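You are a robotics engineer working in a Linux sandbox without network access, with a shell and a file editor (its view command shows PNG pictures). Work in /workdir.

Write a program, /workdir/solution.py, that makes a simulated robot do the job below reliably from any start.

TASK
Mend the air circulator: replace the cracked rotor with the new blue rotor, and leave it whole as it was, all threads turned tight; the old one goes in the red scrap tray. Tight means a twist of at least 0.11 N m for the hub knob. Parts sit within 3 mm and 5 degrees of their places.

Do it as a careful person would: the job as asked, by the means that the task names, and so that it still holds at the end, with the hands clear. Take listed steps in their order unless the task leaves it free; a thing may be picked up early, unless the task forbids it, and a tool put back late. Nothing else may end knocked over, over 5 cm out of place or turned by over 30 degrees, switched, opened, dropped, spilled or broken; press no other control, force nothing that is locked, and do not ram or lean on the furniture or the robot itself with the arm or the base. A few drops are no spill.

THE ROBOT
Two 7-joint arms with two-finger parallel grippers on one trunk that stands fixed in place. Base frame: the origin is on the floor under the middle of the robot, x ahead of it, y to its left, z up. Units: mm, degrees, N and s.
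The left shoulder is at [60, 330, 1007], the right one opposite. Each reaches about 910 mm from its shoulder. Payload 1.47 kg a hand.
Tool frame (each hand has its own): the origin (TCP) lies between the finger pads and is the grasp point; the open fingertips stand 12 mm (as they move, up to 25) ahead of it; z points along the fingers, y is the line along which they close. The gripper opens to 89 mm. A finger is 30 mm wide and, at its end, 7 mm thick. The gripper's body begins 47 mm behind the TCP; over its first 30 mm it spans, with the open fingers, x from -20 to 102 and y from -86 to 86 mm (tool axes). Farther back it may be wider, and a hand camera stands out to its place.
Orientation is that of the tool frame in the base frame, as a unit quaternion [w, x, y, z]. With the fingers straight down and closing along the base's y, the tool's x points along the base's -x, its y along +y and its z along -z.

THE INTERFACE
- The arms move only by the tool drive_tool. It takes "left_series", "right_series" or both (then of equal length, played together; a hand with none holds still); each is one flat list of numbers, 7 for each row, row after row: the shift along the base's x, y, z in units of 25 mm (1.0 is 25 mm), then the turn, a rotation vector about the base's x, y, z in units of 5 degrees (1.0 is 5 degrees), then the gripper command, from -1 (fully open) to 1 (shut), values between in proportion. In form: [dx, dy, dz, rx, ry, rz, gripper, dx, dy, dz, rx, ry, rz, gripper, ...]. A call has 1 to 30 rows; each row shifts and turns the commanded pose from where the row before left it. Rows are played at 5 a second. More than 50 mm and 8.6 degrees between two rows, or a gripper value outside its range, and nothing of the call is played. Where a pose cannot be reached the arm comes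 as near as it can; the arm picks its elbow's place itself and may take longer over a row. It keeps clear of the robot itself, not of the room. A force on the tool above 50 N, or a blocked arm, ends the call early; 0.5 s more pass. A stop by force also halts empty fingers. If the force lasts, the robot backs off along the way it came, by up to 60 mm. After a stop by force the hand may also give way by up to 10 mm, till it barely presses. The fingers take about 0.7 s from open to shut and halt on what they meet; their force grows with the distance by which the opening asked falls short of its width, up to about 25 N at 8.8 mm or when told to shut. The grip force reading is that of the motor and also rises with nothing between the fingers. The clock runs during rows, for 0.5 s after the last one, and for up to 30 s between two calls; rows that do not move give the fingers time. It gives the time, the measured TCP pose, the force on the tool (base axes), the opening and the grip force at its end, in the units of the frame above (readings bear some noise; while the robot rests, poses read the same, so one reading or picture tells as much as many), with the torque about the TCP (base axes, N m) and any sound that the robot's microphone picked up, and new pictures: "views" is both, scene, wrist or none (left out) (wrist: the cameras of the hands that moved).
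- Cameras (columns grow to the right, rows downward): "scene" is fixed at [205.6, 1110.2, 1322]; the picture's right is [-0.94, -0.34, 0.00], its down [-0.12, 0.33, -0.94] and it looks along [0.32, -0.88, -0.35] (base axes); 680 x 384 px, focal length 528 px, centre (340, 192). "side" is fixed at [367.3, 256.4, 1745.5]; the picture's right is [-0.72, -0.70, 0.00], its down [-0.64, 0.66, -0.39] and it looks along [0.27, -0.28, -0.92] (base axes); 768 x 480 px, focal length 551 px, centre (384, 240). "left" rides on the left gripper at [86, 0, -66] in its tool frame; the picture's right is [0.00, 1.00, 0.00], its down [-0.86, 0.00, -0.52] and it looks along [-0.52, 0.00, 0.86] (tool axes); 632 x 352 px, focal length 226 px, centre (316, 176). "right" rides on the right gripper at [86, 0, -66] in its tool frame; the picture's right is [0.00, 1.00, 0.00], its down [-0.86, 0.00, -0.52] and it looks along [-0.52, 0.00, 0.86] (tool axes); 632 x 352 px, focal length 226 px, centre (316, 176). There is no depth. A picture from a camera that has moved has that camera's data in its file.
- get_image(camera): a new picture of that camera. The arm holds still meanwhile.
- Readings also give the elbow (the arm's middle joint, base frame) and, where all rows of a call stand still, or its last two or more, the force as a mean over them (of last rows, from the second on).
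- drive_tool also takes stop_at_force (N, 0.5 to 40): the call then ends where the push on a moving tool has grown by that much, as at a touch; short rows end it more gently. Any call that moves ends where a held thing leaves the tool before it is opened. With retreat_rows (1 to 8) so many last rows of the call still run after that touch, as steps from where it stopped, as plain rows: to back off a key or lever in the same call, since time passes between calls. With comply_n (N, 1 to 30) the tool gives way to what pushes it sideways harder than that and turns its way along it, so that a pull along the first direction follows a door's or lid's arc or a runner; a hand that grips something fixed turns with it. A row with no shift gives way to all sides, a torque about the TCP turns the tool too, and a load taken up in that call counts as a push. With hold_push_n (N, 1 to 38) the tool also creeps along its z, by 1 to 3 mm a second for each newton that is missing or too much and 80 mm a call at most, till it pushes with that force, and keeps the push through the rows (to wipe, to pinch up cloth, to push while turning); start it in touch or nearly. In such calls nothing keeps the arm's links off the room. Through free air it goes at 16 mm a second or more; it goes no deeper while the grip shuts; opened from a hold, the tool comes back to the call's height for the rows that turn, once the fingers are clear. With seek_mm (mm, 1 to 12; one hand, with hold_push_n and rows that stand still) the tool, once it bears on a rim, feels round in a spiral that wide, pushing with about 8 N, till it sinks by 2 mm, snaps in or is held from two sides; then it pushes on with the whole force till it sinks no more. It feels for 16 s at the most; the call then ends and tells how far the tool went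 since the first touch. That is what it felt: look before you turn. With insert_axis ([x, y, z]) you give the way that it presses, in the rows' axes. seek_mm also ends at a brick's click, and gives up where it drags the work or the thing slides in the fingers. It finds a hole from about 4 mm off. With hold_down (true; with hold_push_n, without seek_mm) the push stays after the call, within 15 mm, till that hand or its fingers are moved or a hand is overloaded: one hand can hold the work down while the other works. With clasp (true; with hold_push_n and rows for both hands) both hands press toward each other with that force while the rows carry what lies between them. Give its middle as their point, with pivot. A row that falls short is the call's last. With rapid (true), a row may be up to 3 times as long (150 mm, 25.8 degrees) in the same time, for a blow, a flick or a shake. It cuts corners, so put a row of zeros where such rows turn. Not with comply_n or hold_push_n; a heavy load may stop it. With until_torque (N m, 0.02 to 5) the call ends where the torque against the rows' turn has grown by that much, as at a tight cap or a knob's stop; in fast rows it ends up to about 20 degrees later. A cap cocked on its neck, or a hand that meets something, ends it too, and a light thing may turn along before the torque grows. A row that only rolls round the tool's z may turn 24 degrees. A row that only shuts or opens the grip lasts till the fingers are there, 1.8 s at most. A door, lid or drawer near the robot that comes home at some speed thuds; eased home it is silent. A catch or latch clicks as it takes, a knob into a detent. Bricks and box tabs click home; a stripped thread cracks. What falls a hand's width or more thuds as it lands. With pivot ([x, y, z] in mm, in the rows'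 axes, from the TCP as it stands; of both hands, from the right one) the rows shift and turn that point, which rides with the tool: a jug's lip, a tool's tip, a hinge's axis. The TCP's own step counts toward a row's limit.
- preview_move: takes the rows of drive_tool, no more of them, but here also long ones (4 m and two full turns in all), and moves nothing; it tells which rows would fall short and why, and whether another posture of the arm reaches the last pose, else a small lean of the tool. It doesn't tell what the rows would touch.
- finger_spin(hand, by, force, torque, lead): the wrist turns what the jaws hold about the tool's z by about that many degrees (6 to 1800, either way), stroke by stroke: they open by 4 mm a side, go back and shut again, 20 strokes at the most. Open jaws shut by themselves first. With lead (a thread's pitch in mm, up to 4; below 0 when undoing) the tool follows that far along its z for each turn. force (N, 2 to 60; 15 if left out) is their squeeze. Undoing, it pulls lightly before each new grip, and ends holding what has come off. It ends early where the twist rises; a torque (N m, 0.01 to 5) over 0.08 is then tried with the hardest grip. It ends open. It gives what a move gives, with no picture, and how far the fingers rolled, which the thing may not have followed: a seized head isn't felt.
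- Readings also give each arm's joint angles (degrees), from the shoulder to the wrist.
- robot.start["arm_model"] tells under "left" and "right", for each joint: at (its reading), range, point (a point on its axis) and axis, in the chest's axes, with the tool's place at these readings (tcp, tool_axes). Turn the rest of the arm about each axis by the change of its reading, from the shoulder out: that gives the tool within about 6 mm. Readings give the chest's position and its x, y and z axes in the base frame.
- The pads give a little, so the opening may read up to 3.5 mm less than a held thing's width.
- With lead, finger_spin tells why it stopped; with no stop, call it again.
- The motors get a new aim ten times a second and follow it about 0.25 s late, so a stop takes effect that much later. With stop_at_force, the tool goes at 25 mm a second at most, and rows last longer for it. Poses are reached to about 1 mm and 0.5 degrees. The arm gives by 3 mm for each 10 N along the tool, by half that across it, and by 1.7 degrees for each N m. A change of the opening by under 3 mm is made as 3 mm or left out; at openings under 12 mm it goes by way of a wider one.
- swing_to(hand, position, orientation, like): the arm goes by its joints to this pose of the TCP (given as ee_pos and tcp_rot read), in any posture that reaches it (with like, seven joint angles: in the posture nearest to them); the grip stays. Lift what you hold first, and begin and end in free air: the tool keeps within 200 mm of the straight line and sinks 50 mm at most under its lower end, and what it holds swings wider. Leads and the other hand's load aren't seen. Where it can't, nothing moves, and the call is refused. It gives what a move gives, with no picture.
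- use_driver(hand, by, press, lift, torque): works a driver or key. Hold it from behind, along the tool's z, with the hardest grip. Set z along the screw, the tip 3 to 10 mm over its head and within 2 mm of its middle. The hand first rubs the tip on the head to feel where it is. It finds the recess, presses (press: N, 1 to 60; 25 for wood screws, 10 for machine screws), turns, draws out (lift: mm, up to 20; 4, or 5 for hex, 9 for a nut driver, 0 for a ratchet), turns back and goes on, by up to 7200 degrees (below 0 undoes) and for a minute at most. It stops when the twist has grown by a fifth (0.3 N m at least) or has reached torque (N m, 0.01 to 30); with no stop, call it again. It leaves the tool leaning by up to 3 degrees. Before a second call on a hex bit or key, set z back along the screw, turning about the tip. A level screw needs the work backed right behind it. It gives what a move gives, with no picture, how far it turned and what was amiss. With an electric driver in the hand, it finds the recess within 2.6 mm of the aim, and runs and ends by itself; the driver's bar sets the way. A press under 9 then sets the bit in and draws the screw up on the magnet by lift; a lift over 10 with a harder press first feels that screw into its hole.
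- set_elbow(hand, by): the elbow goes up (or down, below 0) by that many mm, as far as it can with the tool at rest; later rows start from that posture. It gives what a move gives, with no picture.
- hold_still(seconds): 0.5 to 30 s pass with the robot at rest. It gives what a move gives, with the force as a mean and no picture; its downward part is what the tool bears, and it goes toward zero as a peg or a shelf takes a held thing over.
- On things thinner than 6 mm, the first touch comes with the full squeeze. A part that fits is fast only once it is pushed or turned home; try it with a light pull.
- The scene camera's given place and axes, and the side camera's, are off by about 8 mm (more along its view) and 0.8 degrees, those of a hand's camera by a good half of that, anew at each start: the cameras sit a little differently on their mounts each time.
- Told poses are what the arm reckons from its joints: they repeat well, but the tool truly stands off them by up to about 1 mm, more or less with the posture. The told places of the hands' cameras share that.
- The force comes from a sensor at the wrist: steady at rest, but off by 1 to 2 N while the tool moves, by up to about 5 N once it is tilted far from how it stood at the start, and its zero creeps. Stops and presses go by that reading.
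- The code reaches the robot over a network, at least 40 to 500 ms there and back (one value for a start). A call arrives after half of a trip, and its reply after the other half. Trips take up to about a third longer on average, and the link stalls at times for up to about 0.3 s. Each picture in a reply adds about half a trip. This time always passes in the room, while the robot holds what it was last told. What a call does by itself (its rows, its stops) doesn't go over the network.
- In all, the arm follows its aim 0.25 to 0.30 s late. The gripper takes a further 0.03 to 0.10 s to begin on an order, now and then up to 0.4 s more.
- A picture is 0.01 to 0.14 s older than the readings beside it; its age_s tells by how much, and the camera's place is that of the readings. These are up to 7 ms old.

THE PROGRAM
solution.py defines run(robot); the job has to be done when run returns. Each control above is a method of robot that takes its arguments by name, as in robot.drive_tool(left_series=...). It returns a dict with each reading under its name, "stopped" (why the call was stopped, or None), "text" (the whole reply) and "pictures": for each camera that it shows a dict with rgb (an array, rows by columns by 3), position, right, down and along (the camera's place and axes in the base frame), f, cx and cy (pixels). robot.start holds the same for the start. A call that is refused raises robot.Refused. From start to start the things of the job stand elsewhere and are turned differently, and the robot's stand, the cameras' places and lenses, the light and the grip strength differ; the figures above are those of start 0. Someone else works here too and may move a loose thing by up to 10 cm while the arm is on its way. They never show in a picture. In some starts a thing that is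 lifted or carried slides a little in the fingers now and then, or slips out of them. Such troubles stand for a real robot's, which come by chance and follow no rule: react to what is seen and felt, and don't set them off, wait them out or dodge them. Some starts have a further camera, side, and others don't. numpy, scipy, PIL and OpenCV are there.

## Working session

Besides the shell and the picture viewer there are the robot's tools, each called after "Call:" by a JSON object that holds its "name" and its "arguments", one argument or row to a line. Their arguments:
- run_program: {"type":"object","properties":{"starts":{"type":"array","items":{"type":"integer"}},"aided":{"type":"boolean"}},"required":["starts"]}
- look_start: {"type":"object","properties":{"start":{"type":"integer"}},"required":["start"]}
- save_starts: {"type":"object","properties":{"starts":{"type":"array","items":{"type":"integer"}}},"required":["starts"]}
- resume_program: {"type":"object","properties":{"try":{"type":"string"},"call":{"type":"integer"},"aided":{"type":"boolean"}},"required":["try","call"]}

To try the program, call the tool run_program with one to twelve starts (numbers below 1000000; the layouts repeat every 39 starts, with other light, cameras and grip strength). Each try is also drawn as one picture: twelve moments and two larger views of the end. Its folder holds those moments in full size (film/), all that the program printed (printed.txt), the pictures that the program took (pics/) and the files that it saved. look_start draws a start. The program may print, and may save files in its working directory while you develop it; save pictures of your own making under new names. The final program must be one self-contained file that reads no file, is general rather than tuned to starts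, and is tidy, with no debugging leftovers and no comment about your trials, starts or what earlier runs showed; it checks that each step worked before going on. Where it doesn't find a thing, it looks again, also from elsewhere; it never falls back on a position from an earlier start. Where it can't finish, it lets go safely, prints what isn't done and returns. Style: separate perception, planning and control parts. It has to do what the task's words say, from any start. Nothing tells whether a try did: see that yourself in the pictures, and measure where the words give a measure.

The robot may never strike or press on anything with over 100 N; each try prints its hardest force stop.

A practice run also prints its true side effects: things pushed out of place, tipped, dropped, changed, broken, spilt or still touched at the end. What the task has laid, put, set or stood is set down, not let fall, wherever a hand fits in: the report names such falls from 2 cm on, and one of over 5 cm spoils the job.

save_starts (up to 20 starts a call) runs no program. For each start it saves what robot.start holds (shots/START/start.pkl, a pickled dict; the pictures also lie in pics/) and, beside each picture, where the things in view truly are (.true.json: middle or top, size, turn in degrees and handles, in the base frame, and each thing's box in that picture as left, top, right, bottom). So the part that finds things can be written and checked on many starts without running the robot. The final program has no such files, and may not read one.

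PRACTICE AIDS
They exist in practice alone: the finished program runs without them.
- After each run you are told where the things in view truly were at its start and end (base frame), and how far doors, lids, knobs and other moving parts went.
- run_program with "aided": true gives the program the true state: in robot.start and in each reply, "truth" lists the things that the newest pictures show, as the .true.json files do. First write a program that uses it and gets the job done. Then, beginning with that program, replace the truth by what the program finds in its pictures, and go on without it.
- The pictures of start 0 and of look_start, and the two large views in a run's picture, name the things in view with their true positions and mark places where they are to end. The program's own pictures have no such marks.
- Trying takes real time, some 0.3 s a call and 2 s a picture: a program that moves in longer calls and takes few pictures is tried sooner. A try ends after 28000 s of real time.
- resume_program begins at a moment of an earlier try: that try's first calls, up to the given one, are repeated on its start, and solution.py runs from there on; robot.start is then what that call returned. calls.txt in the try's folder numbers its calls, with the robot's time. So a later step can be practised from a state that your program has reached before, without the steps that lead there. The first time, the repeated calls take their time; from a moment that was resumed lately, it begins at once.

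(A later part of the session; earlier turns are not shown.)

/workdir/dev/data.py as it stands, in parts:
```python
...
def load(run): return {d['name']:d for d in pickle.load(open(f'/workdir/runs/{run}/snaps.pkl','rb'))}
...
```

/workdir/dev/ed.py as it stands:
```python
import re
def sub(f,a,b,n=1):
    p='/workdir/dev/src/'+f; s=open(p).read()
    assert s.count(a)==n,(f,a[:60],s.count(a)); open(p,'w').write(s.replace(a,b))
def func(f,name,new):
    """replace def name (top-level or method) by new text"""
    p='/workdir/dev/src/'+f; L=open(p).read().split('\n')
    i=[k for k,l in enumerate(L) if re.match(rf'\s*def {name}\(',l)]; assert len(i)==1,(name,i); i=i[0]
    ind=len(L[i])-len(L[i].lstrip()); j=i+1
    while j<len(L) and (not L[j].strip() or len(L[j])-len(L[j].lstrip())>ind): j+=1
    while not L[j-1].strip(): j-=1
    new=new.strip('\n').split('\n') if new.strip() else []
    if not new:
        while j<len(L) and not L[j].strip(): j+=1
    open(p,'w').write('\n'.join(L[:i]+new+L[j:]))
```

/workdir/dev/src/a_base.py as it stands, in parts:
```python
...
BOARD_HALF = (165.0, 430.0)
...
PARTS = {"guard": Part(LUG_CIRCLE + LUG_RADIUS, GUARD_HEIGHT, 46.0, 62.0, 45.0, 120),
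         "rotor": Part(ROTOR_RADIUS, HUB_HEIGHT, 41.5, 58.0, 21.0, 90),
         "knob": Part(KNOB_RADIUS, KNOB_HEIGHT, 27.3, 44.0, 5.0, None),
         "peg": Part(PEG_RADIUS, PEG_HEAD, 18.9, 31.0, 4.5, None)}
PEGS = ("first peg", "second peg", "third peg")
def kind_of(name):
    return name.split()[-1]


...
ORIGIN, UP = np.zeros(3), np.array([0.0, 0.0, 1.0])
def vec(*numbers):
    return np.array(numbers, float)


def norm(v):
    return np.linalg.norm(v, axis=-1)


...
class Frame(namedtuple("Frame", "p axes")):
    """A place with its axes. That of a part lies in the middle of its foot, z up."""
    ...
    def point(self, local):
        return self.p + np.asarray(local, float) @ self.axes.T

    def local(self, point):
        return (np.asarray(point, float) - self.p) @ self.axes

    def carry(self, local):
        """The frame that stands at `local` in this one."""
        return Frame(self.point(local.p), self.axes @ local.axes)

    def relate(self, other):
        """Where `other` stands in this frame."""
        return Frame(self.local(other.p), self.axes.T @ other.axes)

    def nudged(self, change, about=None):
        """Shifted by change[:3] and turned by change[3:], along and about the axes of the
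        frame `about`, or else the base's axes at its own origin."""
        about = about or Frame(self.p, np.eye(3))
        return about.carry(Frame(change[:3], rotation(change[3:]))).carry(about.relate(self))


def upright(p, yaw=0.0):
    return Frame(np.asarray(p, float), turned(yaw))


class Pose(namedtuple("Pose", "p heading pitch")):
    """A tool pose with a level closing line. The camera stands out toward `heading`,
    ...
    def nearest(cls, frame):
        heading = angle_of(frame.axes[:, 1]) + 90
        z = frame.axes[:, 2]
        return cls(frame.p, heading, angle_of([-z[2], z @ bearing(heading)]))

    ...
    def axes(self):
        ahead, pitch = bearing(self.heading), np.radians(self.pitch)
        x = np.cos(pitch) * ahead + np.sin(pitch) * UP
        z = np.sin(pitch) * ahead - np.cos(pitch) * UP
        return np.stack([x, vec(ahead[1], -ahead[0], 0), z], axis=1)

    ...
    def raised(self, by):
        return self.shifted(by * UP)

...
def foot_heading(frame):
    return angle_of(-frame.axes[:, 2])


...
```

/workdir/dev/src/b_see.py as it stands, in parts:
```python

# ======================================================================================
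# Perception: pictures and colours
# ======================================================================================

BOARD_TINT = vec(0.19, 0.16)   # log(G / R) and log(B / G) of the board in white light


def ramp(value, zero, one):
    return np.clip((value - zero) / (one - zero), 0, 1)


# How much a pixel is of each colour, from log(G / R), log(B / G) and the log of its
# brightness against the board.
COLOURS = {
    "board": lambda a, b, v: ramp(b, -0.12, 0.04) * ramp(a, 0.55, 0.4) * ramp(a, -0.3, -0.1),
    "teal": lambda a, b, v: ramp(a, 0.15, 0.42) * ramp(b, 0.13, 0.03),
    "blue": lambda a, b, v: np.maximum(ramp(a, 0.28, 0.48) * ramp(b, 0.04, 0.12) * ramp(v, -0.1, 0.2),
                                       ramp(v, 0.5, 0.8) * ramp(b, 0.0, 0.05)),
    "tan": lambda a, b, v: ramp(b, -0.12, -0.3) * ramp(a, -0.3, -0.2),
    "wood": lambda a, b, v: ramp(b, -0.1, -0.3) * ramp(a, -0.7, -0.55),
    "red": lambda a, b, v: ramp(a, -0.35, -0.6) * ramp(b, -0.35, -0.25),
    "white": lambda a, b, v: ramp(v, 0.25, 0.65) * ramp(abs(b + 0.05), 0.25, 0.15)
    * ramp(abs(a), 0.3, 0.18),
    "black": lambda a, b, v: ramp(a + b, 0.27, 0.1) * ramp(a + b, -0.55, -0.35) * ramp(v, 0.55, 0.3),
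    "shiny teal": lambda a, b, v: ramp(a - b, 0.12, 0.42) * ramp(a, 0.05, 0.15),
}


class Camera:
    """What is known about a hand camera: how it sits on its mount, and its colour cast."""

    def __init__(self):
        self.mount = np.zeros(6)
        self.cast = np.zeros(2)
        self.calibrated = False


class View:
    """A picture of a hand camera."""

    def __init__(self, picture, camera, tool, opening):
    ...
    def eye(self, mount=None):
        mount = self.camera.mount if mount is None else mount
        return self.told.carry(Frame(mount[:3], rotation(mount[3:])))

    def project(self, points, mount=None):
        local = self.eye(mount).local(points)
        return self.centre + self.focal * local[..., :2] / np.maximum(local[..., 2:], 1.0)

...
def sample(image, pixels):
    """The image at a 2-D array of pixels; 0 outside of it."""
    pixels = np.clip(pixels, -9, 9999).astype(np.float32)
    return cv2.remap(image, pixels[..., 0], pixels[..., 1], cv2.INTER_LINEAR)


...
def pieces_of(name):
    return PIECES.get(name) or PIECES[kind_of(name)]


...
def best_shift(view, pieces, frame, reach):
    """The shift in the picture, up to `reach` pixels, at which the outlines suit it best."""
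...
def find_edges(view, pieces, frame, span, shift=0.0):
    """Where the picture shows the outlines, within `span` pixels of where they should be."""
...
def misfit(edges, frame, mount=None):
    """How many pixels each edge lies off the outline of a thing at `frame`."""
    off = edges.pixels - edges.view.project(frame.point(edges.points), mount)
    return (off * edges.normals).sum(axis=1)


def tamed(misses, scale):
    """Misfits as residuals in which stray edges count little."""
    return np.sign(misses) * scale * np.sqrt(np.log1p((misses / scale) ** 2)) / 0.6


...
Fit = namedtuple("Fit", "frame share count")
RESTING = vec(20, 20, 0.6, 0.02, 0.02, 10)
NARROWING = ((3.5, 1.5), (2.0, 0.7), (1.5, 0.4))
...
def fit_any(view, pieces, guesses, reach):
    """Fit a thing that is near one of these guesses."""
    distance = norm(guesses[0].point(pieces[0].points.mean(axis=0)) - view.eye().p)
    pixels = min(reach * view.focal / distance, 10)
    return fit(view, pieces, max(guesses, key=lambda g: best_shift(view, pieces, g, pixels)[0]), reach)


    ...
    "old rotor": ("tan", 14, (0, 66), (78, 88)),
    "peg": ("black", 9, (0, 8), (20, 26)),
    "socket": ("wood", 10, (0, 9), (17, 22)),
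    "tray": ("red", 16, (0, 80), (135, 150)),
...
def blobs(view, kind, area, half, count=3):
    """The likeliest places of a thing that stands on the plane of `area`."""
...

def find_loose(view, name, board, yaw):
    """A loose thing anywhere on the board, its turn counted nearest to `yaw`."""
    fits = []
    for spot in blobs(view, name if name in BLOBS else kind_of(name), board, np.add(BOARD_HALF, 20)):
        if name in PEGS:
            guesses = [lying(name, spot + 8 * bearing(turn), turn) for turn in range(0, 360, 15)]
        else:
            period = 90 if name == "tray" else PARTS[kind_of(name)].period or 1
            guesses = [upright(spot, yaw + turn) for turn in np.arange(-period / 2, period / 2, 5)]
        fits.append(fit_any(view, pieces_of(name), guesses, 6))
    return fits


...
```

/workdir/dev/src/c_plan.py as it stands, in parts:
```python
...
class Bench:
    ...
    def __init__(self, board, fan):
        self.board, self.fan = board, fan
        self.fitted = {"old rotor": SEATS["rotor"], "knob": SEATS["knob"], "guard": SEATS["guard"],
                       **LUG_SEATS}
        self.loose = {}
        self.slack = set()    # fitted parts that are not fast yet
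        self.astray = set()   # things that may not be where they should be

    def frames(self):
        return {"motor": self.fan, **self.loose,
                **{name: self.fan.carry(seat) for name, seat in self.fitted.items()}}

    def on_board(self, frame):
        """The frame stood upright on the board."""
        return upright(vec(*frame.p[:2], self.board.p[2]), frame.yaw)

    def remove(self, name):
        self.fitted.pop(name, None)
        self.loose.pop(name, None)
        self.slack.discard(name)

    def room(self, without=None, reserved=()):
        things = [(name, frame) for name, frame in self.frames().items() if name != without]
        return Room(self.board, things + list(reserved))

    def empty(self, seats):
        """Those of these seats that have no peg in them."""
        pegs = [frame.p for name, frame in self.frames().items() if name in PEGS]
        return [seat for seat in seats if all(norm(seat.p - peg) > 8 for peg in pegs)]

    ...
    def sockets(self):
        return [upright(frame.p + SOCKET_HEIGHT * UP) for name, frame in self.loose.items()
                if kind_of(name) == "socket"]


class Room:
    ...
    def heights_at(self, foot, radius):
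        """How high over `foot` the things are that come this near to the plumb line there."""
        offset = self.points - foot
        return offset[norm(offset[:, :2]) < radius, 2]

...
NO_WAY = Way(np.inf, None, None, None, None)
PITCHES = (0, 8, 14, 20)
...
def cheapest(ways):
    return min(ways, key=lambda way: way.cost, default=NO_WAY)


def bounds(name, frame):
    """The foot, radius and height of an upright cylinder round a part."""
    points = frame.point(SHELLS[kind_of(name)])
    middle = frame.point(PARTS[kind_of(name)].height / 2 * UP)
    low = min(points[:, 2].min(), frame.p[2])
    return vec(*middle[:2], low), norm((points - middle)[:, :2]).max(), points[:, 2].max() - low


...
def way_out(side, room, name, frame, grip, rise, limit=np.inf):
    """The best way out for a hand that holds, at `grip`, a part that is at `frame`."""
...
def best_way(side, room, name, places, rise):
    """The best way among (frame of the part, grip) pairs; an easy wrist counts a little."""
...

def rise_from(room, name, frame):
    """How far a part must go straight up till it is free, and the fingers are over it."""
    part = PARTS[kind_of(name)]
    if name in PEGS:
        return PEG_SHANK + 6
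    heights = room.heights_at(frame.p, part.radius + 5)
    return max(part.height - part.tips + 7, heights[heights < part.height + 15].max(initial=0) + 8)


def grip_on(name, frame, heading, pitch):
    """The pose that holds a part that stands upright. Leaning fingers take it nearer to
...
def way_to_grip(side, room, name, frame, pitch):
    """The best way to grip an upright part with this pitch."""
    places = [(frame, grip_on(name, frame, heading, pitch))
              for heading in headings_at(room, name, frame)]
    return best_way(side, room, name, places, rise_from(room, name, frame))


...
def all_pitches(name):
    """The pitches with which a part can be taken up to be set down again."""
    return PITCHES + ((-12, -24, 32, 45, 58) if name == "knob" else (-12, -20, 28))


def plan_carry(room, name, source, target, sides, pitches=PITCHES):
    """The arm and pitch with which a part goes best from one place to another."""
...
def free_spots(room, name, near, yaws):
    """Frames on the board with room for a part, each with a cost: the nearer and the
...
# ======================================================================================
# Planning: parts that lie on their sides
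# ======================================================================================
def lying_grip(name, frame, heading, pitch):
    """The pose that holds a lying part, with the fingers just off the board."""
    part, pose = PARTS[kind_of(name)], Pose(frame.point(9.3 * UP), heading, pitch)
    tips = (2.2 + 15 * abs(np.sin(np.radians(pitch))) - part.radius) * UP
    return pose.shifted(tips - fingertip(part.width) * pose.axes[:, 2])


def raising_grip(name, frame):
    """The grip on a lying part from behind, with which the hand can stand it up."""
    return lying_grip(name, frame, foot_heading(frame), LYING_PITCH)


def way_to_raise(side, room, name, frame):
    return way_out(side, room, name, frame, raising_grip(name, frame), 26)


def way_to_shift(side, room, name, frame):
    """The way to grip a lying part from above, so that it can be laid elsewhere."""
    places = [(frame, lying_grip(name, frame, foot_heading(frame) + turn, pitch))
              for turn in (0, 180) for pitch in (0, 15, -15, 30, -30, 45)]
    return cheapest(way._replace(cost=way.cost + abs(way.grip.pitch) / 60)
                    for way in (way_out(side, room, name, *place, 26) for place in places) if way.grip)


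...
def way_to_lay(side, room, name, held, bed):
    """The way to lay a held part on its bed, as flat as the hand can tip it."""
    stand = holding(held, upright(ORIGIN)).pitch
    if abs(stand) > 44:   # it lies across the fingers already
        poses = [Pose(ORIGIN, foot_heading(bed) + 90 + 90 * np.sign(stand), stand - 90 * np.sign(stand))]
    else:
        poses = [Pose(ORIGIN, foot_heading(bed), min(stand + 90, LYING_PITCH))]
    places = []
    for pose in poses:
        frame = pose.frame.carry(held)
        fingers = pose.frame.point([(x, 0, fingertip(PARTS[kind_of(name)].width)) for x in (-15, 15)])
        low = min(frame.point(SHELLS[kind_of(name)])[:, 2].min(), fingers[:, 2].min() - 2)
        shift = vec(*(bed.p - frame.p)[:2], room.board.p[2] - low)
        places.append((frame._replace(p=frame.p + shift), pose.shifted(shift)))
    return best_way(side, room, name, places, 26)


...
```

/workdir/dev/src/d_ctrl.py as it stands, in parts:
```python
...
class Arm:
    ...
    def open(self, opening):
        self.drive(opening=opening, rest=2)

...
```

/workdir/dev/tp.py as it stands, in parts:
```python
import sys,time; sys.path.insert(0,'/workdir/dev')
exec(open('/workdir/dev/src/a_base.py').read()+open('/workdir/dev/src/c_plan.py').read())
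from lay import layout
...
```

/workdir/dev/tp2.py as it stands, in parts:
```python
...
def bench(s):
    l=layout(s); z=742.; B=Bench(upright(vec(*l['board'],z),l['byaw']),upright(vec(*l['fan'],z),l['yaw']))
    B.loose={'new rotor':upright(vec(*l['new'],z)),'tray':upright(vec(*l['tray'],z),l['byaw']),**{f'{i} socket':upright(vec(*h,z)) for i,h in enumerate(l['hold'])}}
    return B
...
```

```bash
cd /workdir/dev; export OMP_NUM_THREADS=1 OPENBLAS_NUM_THREADS=1; cat > t17.py <<'EOF'
from tp2 import *
S=pickle.load(open('/workdir/runs/030_start55/snaps.pkl','rb'))
for d in S:
    for f in d['fits']:
        if f[0] in('board','tray','new rotor') and f[4]>.3: F=Frame(*f[2]); print(d['name'],f[0],F.p,F.yaw,f[4])
B=bench(55); print(B.board.p,B.board.yaw,B.fan.p,B.fan.yaw,{k:B.board.local(v.p) for k,v in B.loose.items()},B.board.local(B.fan.p))
for n,k in zip(PEGS,B.sockets()): B.remove(n); B.loose[n]=k
g=B.frames()['guard']; room=B.room('guard')
for c,s in free_spots(room,'guard',g.p,g.yaw+vec(0,-30,30,60))[:14]:
    print(round(c,2),B.board.local(s.p),round(s.yaw-g.yaw),plan_carry(room,'guard',g,s,['right'],all_pitches('guard')),plan_carry(room,'guard',s,s,['right']))
EOF
python t17.py; cat lay.py | head -30
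```

```text
1 survey<find_things<st board [588.2   18.36 740.48] -0.8879272780031906 0.47435897435897434
1 survey<find_things<st new rotor [506.67 194.3  741.48] -0.7488864140784481 0.8342245989304813
1 survey<find_things<st tray [660.6  354.65 740.86] -0.789896341533401 0.45985401459854014
2 survey<find_things<st board [580.87  21.78 724.45] -0.6066869454349159 0.74
[585.16  21.27 742.  ] -1.0 [581. -56. 742.] 29.999999999999996 {'new rotor': array([-81.17, 171.34,   0.  ]), 'tray': array([ 70., 335.,   0.]), '0 socket': array([-135., -250.,    0.]), '1 socket': array([-135., -200.,    0.]), '2 socket': array([-135., -150.,    0.])} [ -2.81 -77.33   0.  ]
0.66 [  71.   -304.17    0.  ] 0 Carry(cost=np.float64(0.10242644971427238), side='right', pitch=0) Carry(cost=np.float64(0.07654088255899683), side='right', pitch=0)
0.67 [  42.6  -319.38    0.  ] 0 Carry(cost=np.float64(0.10101914807226517), side='right', pitch=0) Carry(cost=np.float64(0.07372627927498239), side='right', pitch=0)
0.68 [  56.8  -319.38    0.  ] 0 Carry(cost=np.float64(0.10090507788239161), side='right', pitch=0) Carry(cost=np.float64(0.07349813889523528), side='right', pitch=0)
0.68 [  28.4  -319.38    0.  ] 0 Carry(cost=np.float64(0.10123461309408704), side='right', pitch=0) Carry(cost=np.float64(0.07415720931862615), side='right', pitch=0)
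0.69 [  71.   -319.38    0.  ] 0 Carry(cost=np.float64(0.10079647189532276), side='right', pitch=0) Carry(cost=np.float64(0.07328092692109758), side='right', pitch=0)
0.7 [  14.2  -319.38    0.  ] 0 Carry(cost=np.float64(0.1736555818570866), side='right', pitch=0) Carry(cost=np.float64(0.21899914684462526), side='right', pitch=0)
0.7 [  14.2  -334.58    0.  ] 0 Carry(cost=np.float64(0.1027333967107722), side='right', pitch=0) Carry(cost=np.float64(0.07715477655199646), side='right', pitch=0)
0.7 [  28.4  -334.58    0.  ] 0 Carry(cost=np.float64(0.09953996868801826), side='right', pitch=0) Carry(cost=np.float64(0.0707679205064886), side='right', pitch=0)
0.71 [  42.6  -334.58    0.  ] 0 Carry(cost=np.float64(0.09930119882711147), side='right', pitch=0) Carry(cost=np.float64(0.07029038078467499), side='right', pitch=0)
0.71 [  56.8  -304.17    0.  ] 0 Carry(cost=np.float64(0.35257468978511564), side='right', pitch=0) Carry(cost=np.float64(0.5768373627006833), side='right', pitch=0)
0.71 [  56.8  -334.58    0.  ] 0 Carry(cost=np.float64(0.09922920626184445), side='right', pitch=0) Carry(cost=np.float64(0.07014639565414095), side='right', pitch=0)
0.72 [  71.   -334.58    0.  ] 0 Carry(cost=np.float64(0.09916067259244712), side='right', pitch=0) Carry(cost=np.float64(0.07000932831534633), side='right', pitch=0)
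0.73 [  14.2  -349.79    0.  ] 0 Carry(cost=np.float64(0.10110276897521692), side='right', pitch=0) Carry(cost=np.float64(0.07389352108088588), side='right', pitch=0)
0.73 [   0.   -349.79    0.  ] 0 Carry(cost=np.float64(0.10782058214287181), side='right', pitch=0) Carry(cost=np.float64(0.08732914741619568), side='right', pitch=0)
import pickle,numpy as np
T=pickle.load(open('/workdir/dev/T.pkl','rb'))
def u(a): return np.array([np.cos(np.radians(a)),np.sin(np.radians(a))])
def layout(s):
    t=T[s%39]; a=t['scrap']['yaw']+90; ex,ey=u(a),u(a+90)
    b=np.array(t['blue job board']['centre'][:2]) if 'blue job board' in t else np.array(t['scrap']['top'][:2])-70*ex-335*ey
    c=np.array(t['hub knob']['centre'][:2]); y=t['hub knob']['yaw']+90
    return dict(board=b,byaw=a,fan=c,yaw=y,hold=[b-135*ex+k*ey for k in(-250,-200,-150)],lugs=[c+104*u(y+k) for k in(0,120,240)],new=np.array(t['new blue rotor']['centre'][:2]),tray=np.array(t['scrap']['top'][:2]))
if __name__=='__main__':
  S=np.array([60,-330])
  for s in range(39):
    l=layout(s); n=np.linalg.norm
    print(s,l['board'].round(),'fanrel',(l['fan']-l['board']).round(),int(l['yaw']),'hold-fan',[int(n(h-l['fan'])) for h in l['hold']],'hold-lug',[int(min(n(h-g) for g in l['lugs'])) for h in l['hold']],'reach far',int(n(l['lugs'][0]-S)),'new',int(n(l['new']-S)),'hold',int(n(l['hold'][0]-S)))
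```

View /workdir/runs/030_start47/film.png

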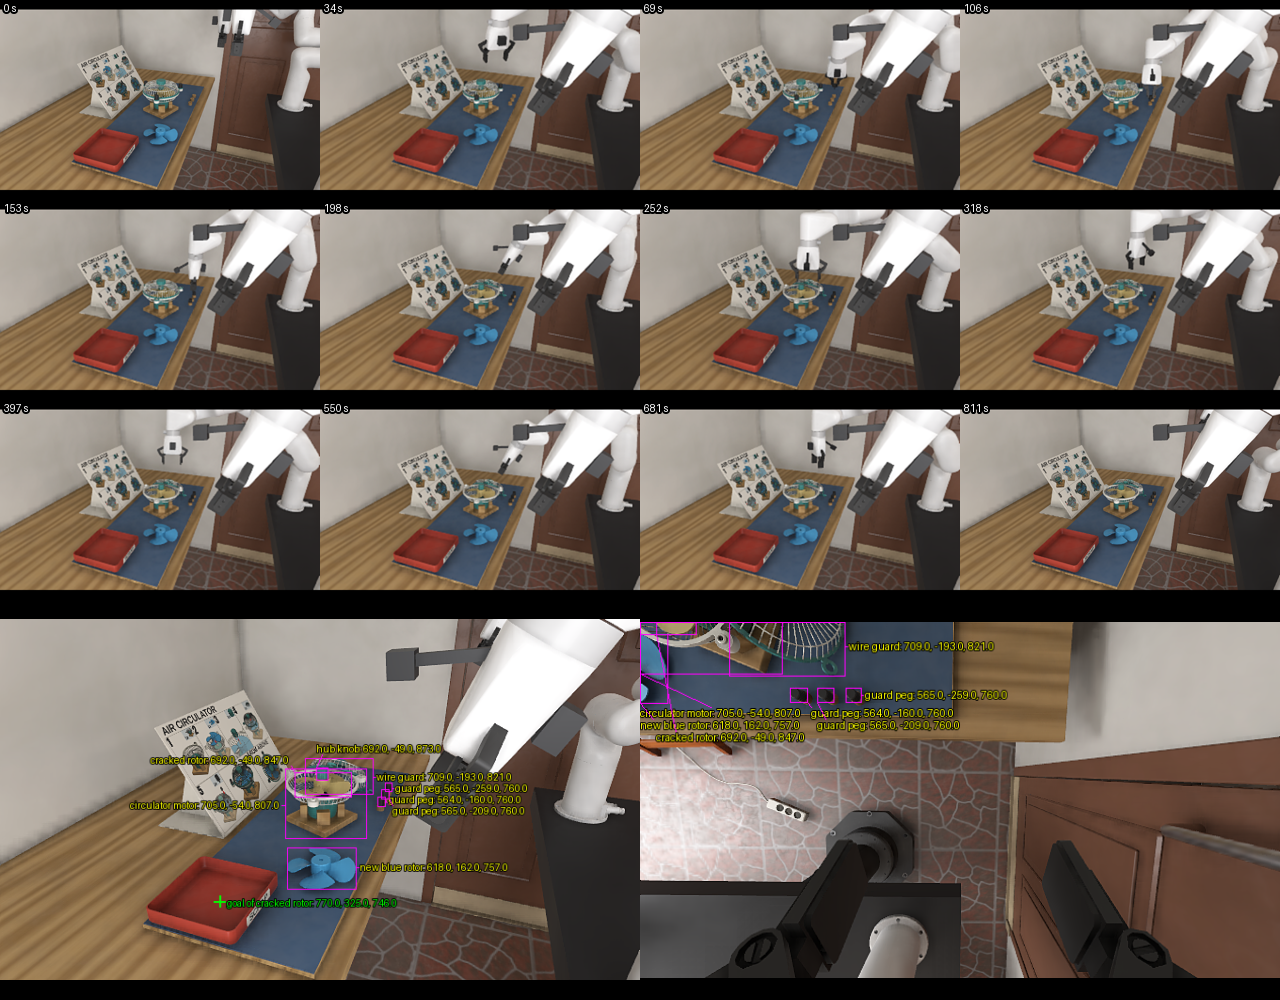

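```bash
cd /workdir/dev; export OMP_NUM_THREADS=1 OPENBLAS_NUM_THREADS=1; grep -E "fit (fan|socket)" ../runs/030_start55/log.txt | cut -c1-150 | tail -7; tail -25 ../runs/030_start55/log.txt | grep -v '!!!!' | cut -c1-200 | head; cat >> t17.py <<'EOF'
print('----')
fan=[Frame(*f[2]) for d in S for f in d['fits'] if f[0]=='fan'][-1]; print(fan.p,fan.yaw)
B.board=upright(vec(588.2,18.36,741.6),-0.888); B.fan=B.on_board(fan)
for k in B.loose: B.loose[k]=B.loose[k]._replace(p=B.loose[k].p-.4*UP)
g=B.frames()['guard']; room=B.room('guard')
for p in PITCHES: print(p,way_to_grip('right',room,'guard',g,p))
for c,s in free_spots(room,'guard',g.p,g.yaw+vec(0,-30,30,60))[:3]:
    print(round(c,2),B.board.local(s.p),round(s.yaw-g.yaw),plan_carry(room,'guard',g,s,['right'],all_pitches('guard')),plan_carry(room,'guard',s,s,['right']))
EOF
python t17.py | sed -n '/----/,$p' | cut -c1-250
```

```text
   9.5    fit fan fit_any<find_fan 0.30/83 moved [-3.2, -0.3, 0.8] 1.6 err [-4.0, 6.5, -16.7] yaw 0.4 tilt 0.0/0
  53.3    fit fan see<grasp 0.61/76 moved [0.1, 0.4, 0.1] 0.1 err [-0.8, 0.2, -0.3] yaw 0.2 tilt 0.0/0
  66.3    fit socket stand_in_socket<take_out_pegs 0.90/26 moved [0.5, 0.9, -0.0] 0.5 
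  84.6    fit fan see<grasp 0.68/84 moved [-0.3, 0.3, 0.2] 0.2 err [-1.0, 0.5, -0.1] yaw 0.0 tilt 0.0/0
  98.3    fit socket stand_in_socket<take_out_pegs 0.80/24 moved [0.7, 0.7, -0.0] 1.2 
 115.2    fit fan see<grasp 0.63/119 moved [-0.2, 0.3, 0.1] 0.5 err [-1.3, 0.9, -0.3] yaw -0.5 tilt 0.0/0
 127.6    fit socket stand_in_socket<take_out_pegs 0.98/41 moved [0.5, 0.8, -0.0] 0.2 
 116.8 l drive<move<grasp<take  [489.1, -3.5, 905.3] [-36.0, -0.0] F [0.0, -0.0, -0.0] w 30.9 
 118.7 l drive<grasp<take<take_peg {'stop_at_force': 5} [488.9, -4.3, 884.6] [-36.0, -0.0] F [-0.0, 0.0, -0.0] w 30.9 
 120.0 l drive<shut<grasp<take  [488.9, -4.5, 884.9] [-36.0, -0.0] F [-0.0, -0.0, 0.0] w 18.9 
 121.7 l drive<lift<take<take_peg {'stop_at_force': 16} [489.3, -3.6, 905.3] [-36.0, -0.0] F [0.0, -0.0, -0.0] w 18.9 ['heard: pop']
 123.2 l drive<back_out<travel<arrive  [489.4, -3.5, 967.1] [-36.0, -0.0] F [0.0, -0.0, -0.0] w 18.9 
 127.6 l drive<move<travel<arrive  [448.4, -127.3, 836.1] [240.0, -0.0] F [-0.0, -0.0, -0.0] w 18.9 
 127.6 LOOK 13 see_held<stand_in_socket<take_out_pegs
 127.6    fit peg fit_held<see_held 0.44/21 moved [-0.3, -0.1, 0.1] 0.1 err [0.1, 1.5, 0.2] tilt 0.1/0
 127.6    fit socket stand_in_socket<take_out_pegs 0.98/41 moved [0.5, 0.8, -0.0] 0.2 
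 129.2 l drive<move<hover<stand_in_socket  [449.0, -126.2, 805.8] [240.0, -0.0] F [0.0, -0.0, -0.0] w 18.9 
----
[579.66 -55.22 741.71] 30.54360187243109
0 Way(cost=np.float64(0.06369450545465158), grip=Pose(p=array([579.66, -55.22, 917.79]), heading=np.float64(-29.456398127568917), pitch=0), free=Pose(p=array([579.66, -55.22, 959.79]), heading=np.float64(-29.456398127568917), pitch=0), aside=Pose(p=a
8 Way(cost=np.float64(0.07108534169055811), grip=Pose(p=array([579.03, -54.86, 919.23]), heading=np.float64(-29.45639812756886), pitch=8), free=Pose(p=array([579.03, -54.86, 961.23]), heading=np.float64(-29.45639812756886), pitch=8), aside=Pose(p=arr
14 Way(cost=np.float64(0.0778133312276514), grip=Pose(p=array([578.56, -54.6 , 920.  ]), heading=np.float64(-29.456398127568946), pitch=14), free=Pose(p=array([578.56, -54.6 , 962.  ]), heading=np.float64(-29.456398127568946), pitch=14), aside=Pose(p
20 Way(cost=np.float64(0.08549618324009502), grip=Pose(p=array([578.11, -54.35, 920.49]), heading=np.float64(-29.45639812756886), pitch=20), free=Pose(p=array([578.11, -54.35, 962.49]), heading=np.float64(-29.45639812756886), pitch=20), aside=Pose(p=
0.67 [  71.   -304.17    0.  ] 0 Carry(cost=np.float64(0.10103445306847214), side='right', pitch=0) Carry(cost=np.float64(0.07467989522764114), side='right', pitch=0)
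0.68 [  56.8  -304.17    0.  ] 0 Carry(cost=np.float64(0.10210323819786774), side='right', pitch=0) Carry(cost=np.float64(0.07681746548643231), side='right', pitch=0)
0.68 [  28.4  -319.38    0.  ] 0 Carry(cost=np.float64(0.0997195006005614), side='right', pitch=0) Carry(cost=np.float64(0.07204999029181965), side='right', pitch=0)
```

```bash
cd /workdir/dev; cp -r src src_030; cat > e.py <<'EOF'
from ed import *
# ---------------------------------------------------------------- geometry
func('a_base.py','lying','''
def tipped(p, heading, tilt):
    """The frame of a part that is tipped by `tilt`, its foot toward `heading`."""
    return Frame(p, Pose(p, heading, tilt).axes * [1, -1, -1])


def lying(name, point, heading):
    """The frame of a part that lies on its side on the board at `point`."""
    return tipped(point + PARTS[kind_of(name)].radius * UP, heading, 90.0)


def overturned(name, frame):
    """The frame that a part would have in the same place the other way up."""
    return Frame(frame.point(PARTS[kind_of(name)].height * UP), frame.axes * [1, -1, -1])
''')
# ---------------------------------------------------------------- perception
func('b_see.py','fit','''
def refine(views, pieces, guess, spread, about=None, shift=0.0):
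    """Draw a thing's outlines to the edges near them. Gives a fit for each picture."""
    def misses(change):
        return [misfit(e, guess.nudged(change, about)) for e in edges]

    change = np.zeros(6)
    for span, scale in NARROWING:
        edges = [find_edges(view, pieces, guess.nudged(change, about), span, shift) for view in views]
        change = least_squares(lambda c: np.append(tamed(np.concatenate(misses(c)), scale), c / spread),
                               change, max_nfev=15).x
        shift = 0.0
    counts = [int((abs(miss) < 0.8).sum()) for miss in misses(change)]
    return [Fit(guess.nudged(change, about), count / max(e.tried, 1), count)
            for count, e in zip(counts, edges)]


def fit(view, pieces, guess, reach=4.0, spread=RESTING, about=None):
    """Fit a thing's outlines to a picture. It may be `reach` mm from the guess; `spread`
    tells how freely it shifts along and turns about each axis of `about`."""
    distance = norm(guess.point(pieces[0].points.mean(axis=0)) - view.eye().p)
    _, shift = best_shift(view, pieces, guess, min(reach * view.focal / distance, 24))
    return refine([view], pieces, guess, spread, about, shift)[0]
''')
func('b_see.py','find_loose','''
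def find_loose(view, name, board, yaw):
    """A thing that stands anywhere on the board, its turn counted nearest to `yaw`."""
    period = 90 if name == "tray" else PARTS[kind_of(name)].period or 1
    turns = yaw + np.arange(-period / 2, period / 2, 5)
    return [fit_any(view, pieces_of(name), [upright(spot, turn) for turn in turns], 6)
            for spot in blobs(view, name, board, np.add(BOARD_HALF, 100))]
''')
sub('b_see.py','''    "peg": ("black", 9, (0, 8), (20, 26)),
''','')
open('src/b_see.py','a').write('''

# ======================================================================================
# Perception: parts that have fallen, and may lie any way
# ======================================================================================

GOOD_VIEWS = 3   # a fallen part has to show in so many of the pictures


def body_of(pieces):
    """Points that lie just within the coloured pieces of a part."""
    points = []
    for piece in pieces:
        if piece.inside:
            inward = piece.points.mean(axis=0) - piece.points
            within = piece.points + 2.5 * inward / norm(inward)[:, None]
            points.append(within[::4 if len(within) > 20 else 1])
    return np.vstack(points)


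def agreement(views, images, points):
    """For each row of points, the images' mean at them, over the views in which it is highest."""
    means = [sample(image, view.project(points)).mean(axis=1) for view, image in zip(views, images)]
    return np.sort(means, axis=0)[-GOOD_VIEWS:].mean(axis=0)


def solid_spots(views, colour, radius, near, others):
    """Points in the air round `near` that the pictures show on a patch of this colour and
    about this radius, and that are no part of the `others`."""
    images = []
    for view in views:
        size = radius * view.focal / norm(near - view.eye().p)
        core, surround = (cv2.GaussianBlur(view.colour(colour), (0, 0), k * size) for k in (0.5, 3))
        images.append((core - 0.7 * surround) * view.clear)
    step = 4 if radius < 15 else 7
    grid = near + np.mgrid[-240:241:step, -240:241:step, 9:190:step].reshape(3, -1).T
    score = np.concatenate([agreement(views, images, part[:, None])
                            for part in np.array_split(grid, len(grid) // 30000 + 1)])
    spots = grid[np.argsort(-score)[:4000]][:np.count_nonzero(score > 0.2)]
    return spots[cKDTree(others).query(spots)[0] > 0.8 * radius][:600]


def match_body(views, colour, body, spots):
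    """Frames that bring a body's points onto its colour in the pictures, the best first.
    The body's origin starts at the spots, turned at random; the better starts climb on."""
    def scores(points, turns):
        return agreement(views, images, points[:, None] + body @ turns.as_matrix().transpose(0, 2, 1))

    chance = np.random.default_rng(0)
    gaps = [ndimage.distance_transform_edt(view.colour(colour) < 0.4) for view in views]
    size, climbers, tries = norm(body).max(), 60, 24
    points = chance.choice(spots, 12000)
    turns = Rotation.from_quat(chance.normal(size=(len(points), 4)))
    for blur in np.geomspace(size / 6, 1.5, 24):
        images = [np.where(view.clear > 0, np.exp(-gap / blur), 0.3).astype(np.float32)
                  for view, gap in zip(views, gaps)]
        if len(points) > climbers:
            best = np.argsort(-scores(points, turns))[:climbers]
            points, turns = points[best], turns[best]
        parents = np.repeat(np.arange(climbers), tries)
        steps = chance.normal(size=(2, len(parents), 3)) * blur * np.tile(np.linspace(0, 1, tries), climbers)[:, None]
        points = points[parents] + 0.6 * steps[0]
        turns = Rotation.from_rotvec(2 * steps[1] / size) * turns[parents]
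        score = scores(points, turns).reshape(climbers, tries)
        best = (np.arange(climbers) * tries + score.argmax(axis=1))[np.argsort(-score.max(axis=1))]
        points, turns = points[best], turns[best]
    return [Frame(point, axes) for point, axes in zip(points, turns.as_matrix())]


def find_fallen(views, name, near, others):
    """Fits of a part that lies any way on or over the board round the point `near`."""
    pieces = pieces_of(name)
    colour, core = pieces[0].inside, pieces[0].points.mean(axis=0)
    spots = solid_spots(views, colour, PARTS[kind_of(name)].width / 2, near, others)
    guesses = []
    for frame in match_body(views, colour, body_of(pieces) - core, spots) if len(spots) else ():
        frame = frame._replace(p=frame.point(-core))
        if all(norm(frame.p - other.p) > 8 or frame.relate(other).tilt > 20 for other in guesses):
            guesses += [frame, overturned(name, frame)]
    found = []
    for frame in guesses[:16]:
        for _ in range(2):
            fits = refine(views, pieces, frame, 10.0)
            frame = fits[0].frame
        fits = sorted(fits, key=lambda one: one.share * one.count)[-GOOD_VIEWS:]
        found.append(Fit(frame, np.mean([one.share for one in fits]), sum(one.count for one in fits)))
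    return found
''')
# ---------------------------------------------------------------- planning
sub('c_plan.py','''        self.astray = set()   # things that may not be where they should be
''','''        self.astray = set()   # things that may not be where they should be
        self.awry = set()     # parts that have fallen, and are yet to be put down properly
''')
sub('c_plan.py','''    def remove(self, name):
        self.fitted.pop(name, None)
        self.loose.pop(name, None)
        self.slack.discard(name)
''','''    def level(self, height):
        """Bring the board and all that stands on it to this height."""
        self.board = self.board._replace(p=vec(*self.board.p[:2], height))
        self.fan = self.on_board(self.fan)
        self.loose = {name: self.on_board(frame) for name, frame in self.loose.items()}

    def remove(self, name):
        self.fitted.pop(name, None)
        self.loose.pop(name, None)
        self.slack.discard(name)
        self.awry.discard(name)

    def settle(self, name, frame):
        """Note where a part was found to lie. It is awry, unless it is still fitted, or is a
        peg in a socket or flat on the board."""
        if name in self.fitted and frame.tilt < 10 and norm(frame.p - self.frames()[name].p) < 4:
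            return
        self.remove(name)
        sockets = [seat for seat in self.empty(self.sockets()) if norm(seat.p - frame.p) < 6]
        flat = lying(name, self.on_board(frame).p, foot_heading(frame))
        if name in PEGS and sockets:
            self.loose[name] = sockets[0]
        elif name in PEGS and 70 < frame.tilt < 125 and norm(frame.p - flat.p) < 4:
            self.loose[name] = flat
        else:
            self.loose[name] = frame
            self.awry.add(name)
''')
func('c_plan.py','rise_from','''
def least_rise(name, frame):
    """How far the fingers go up from a grip till they are over the part."""
    part = PARTS[kind_of(name)]
    return 26.0 if frame.tilt > 10 else part.height - part.tips + 7


def rise_from(room, name, frame):
    """How far a part must go straight up till it is free of what is beside it."""
    foot, radius, height = bounds(name, frame)
    heights = room.heights_at(foot, radius + 5)
    return max(least_rise(name, frame), heights[heights < height + 15].max(initial=0) + 7)
''')
sub('c_plan.py','''# Planning: parts that lie on their sides''','''# Planning: parts that lie on their sides, or awry''')
func('c_plan.py','way_to_raise','''
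def way_to_raise(side, room, name, frame):
    return way_out(side, room, name, frame, raising_grip(name, frame), least_rise(name, frame))
''')
func('c_plan.py','way_to_shift','''
def tilted_grips(name, frame, pitches):
    """The poses that hold a tilted part as if it stood upright, the closing line level."""
    if frame.tilt < 7:
        return [grip_on(name, frame, heading, pitch) for heading in range(0, 360, 15) for pitch in pitches]
    base = tipped(frame.p, foot_heading(frame), frame.tilt)
    return [Pose.nearest(base.carry(grip_on(name, upright(ORIGIN), heading, pitch).frame))
            for heading in (0, 180) for pitch in pitches]


def rescue_grips(name, frame):
    """The poses that hold a part however it lies, each with a cost. A small part that is
    upside down is held so that the hand can lay it on its side."""
    if frame.tilt < 55 or PARTS[kind_of(name)].period:
        grips = tilted_grips(name, frame, all_pitches(name)) if frame.tilt < 90 else []
    elif frame.tilt > 130:
        grips = tilted_grips(name, overturned(name, frame), (-30,))
    else:
        grips = [lying_grip(name, frame, foot_heading(frame) + turn, pitch)
                 for turn in (0, 180) for pitch in (0, 15, -15, 30, -30, 45)]
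        return [(0.0, raising_grip(name, frame))] + [(1.5 + abs(grip.pitch) / 60, grip) for grip in grips]
    return [((abs(grip.pitch) + frame.relate(grip.frame).axes[2, 2] * 200 + 200) / 60, grip) for grip in grips]


def way_to_rescue(side, room, name, frame):
    """The best way to grip a part however it lies; if need be, a little higher than usual."""
    best, rise = NO_WAY, rise_from(room, name, frame)
    for higher, (cost, grip) in itertools.product((0, 3, 6), rescue_grips(name, frame)):
        cost += higher / 2
        way = way_out(side, room, name, frame, grip.raised(higher), rise, best.cost - cost)
        best = cheapest([best, way._replace(cost=way.cost + cost)])
    return best
''')
sub('c_plan.py','return best_way(side, room, name, places, 26)','return best_way(side, room, name, places, least_rise(name, bed))')
sub('c_plan.py','(-12, -24, 32, 45, 58) if name == "knob" else (-12, -20, 28))','(-12, -20, 28) if PARTS[kind_of(name)].period else (-12, -24, 32, 45, 58))')
EOF
python e.py; sed -n '/^def way_to_lay/,/^# ====/p' src/c_plan.py | head -5
```

```text
def way_to_lay(side, room, name, held, bed):
    """The way to lay a held part on its bed, as flat as the hand can tip it."""
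    stand = holding(held, upright(ORIGIN)).pitch
    if abs(stand) > 44:   # it lies across the fingers already
        poses = [Pose(ORIGIN, foot_heading(bed) + 90 + 90 * np.sign(stand), stand - 90 * np.sign(stand))]
```

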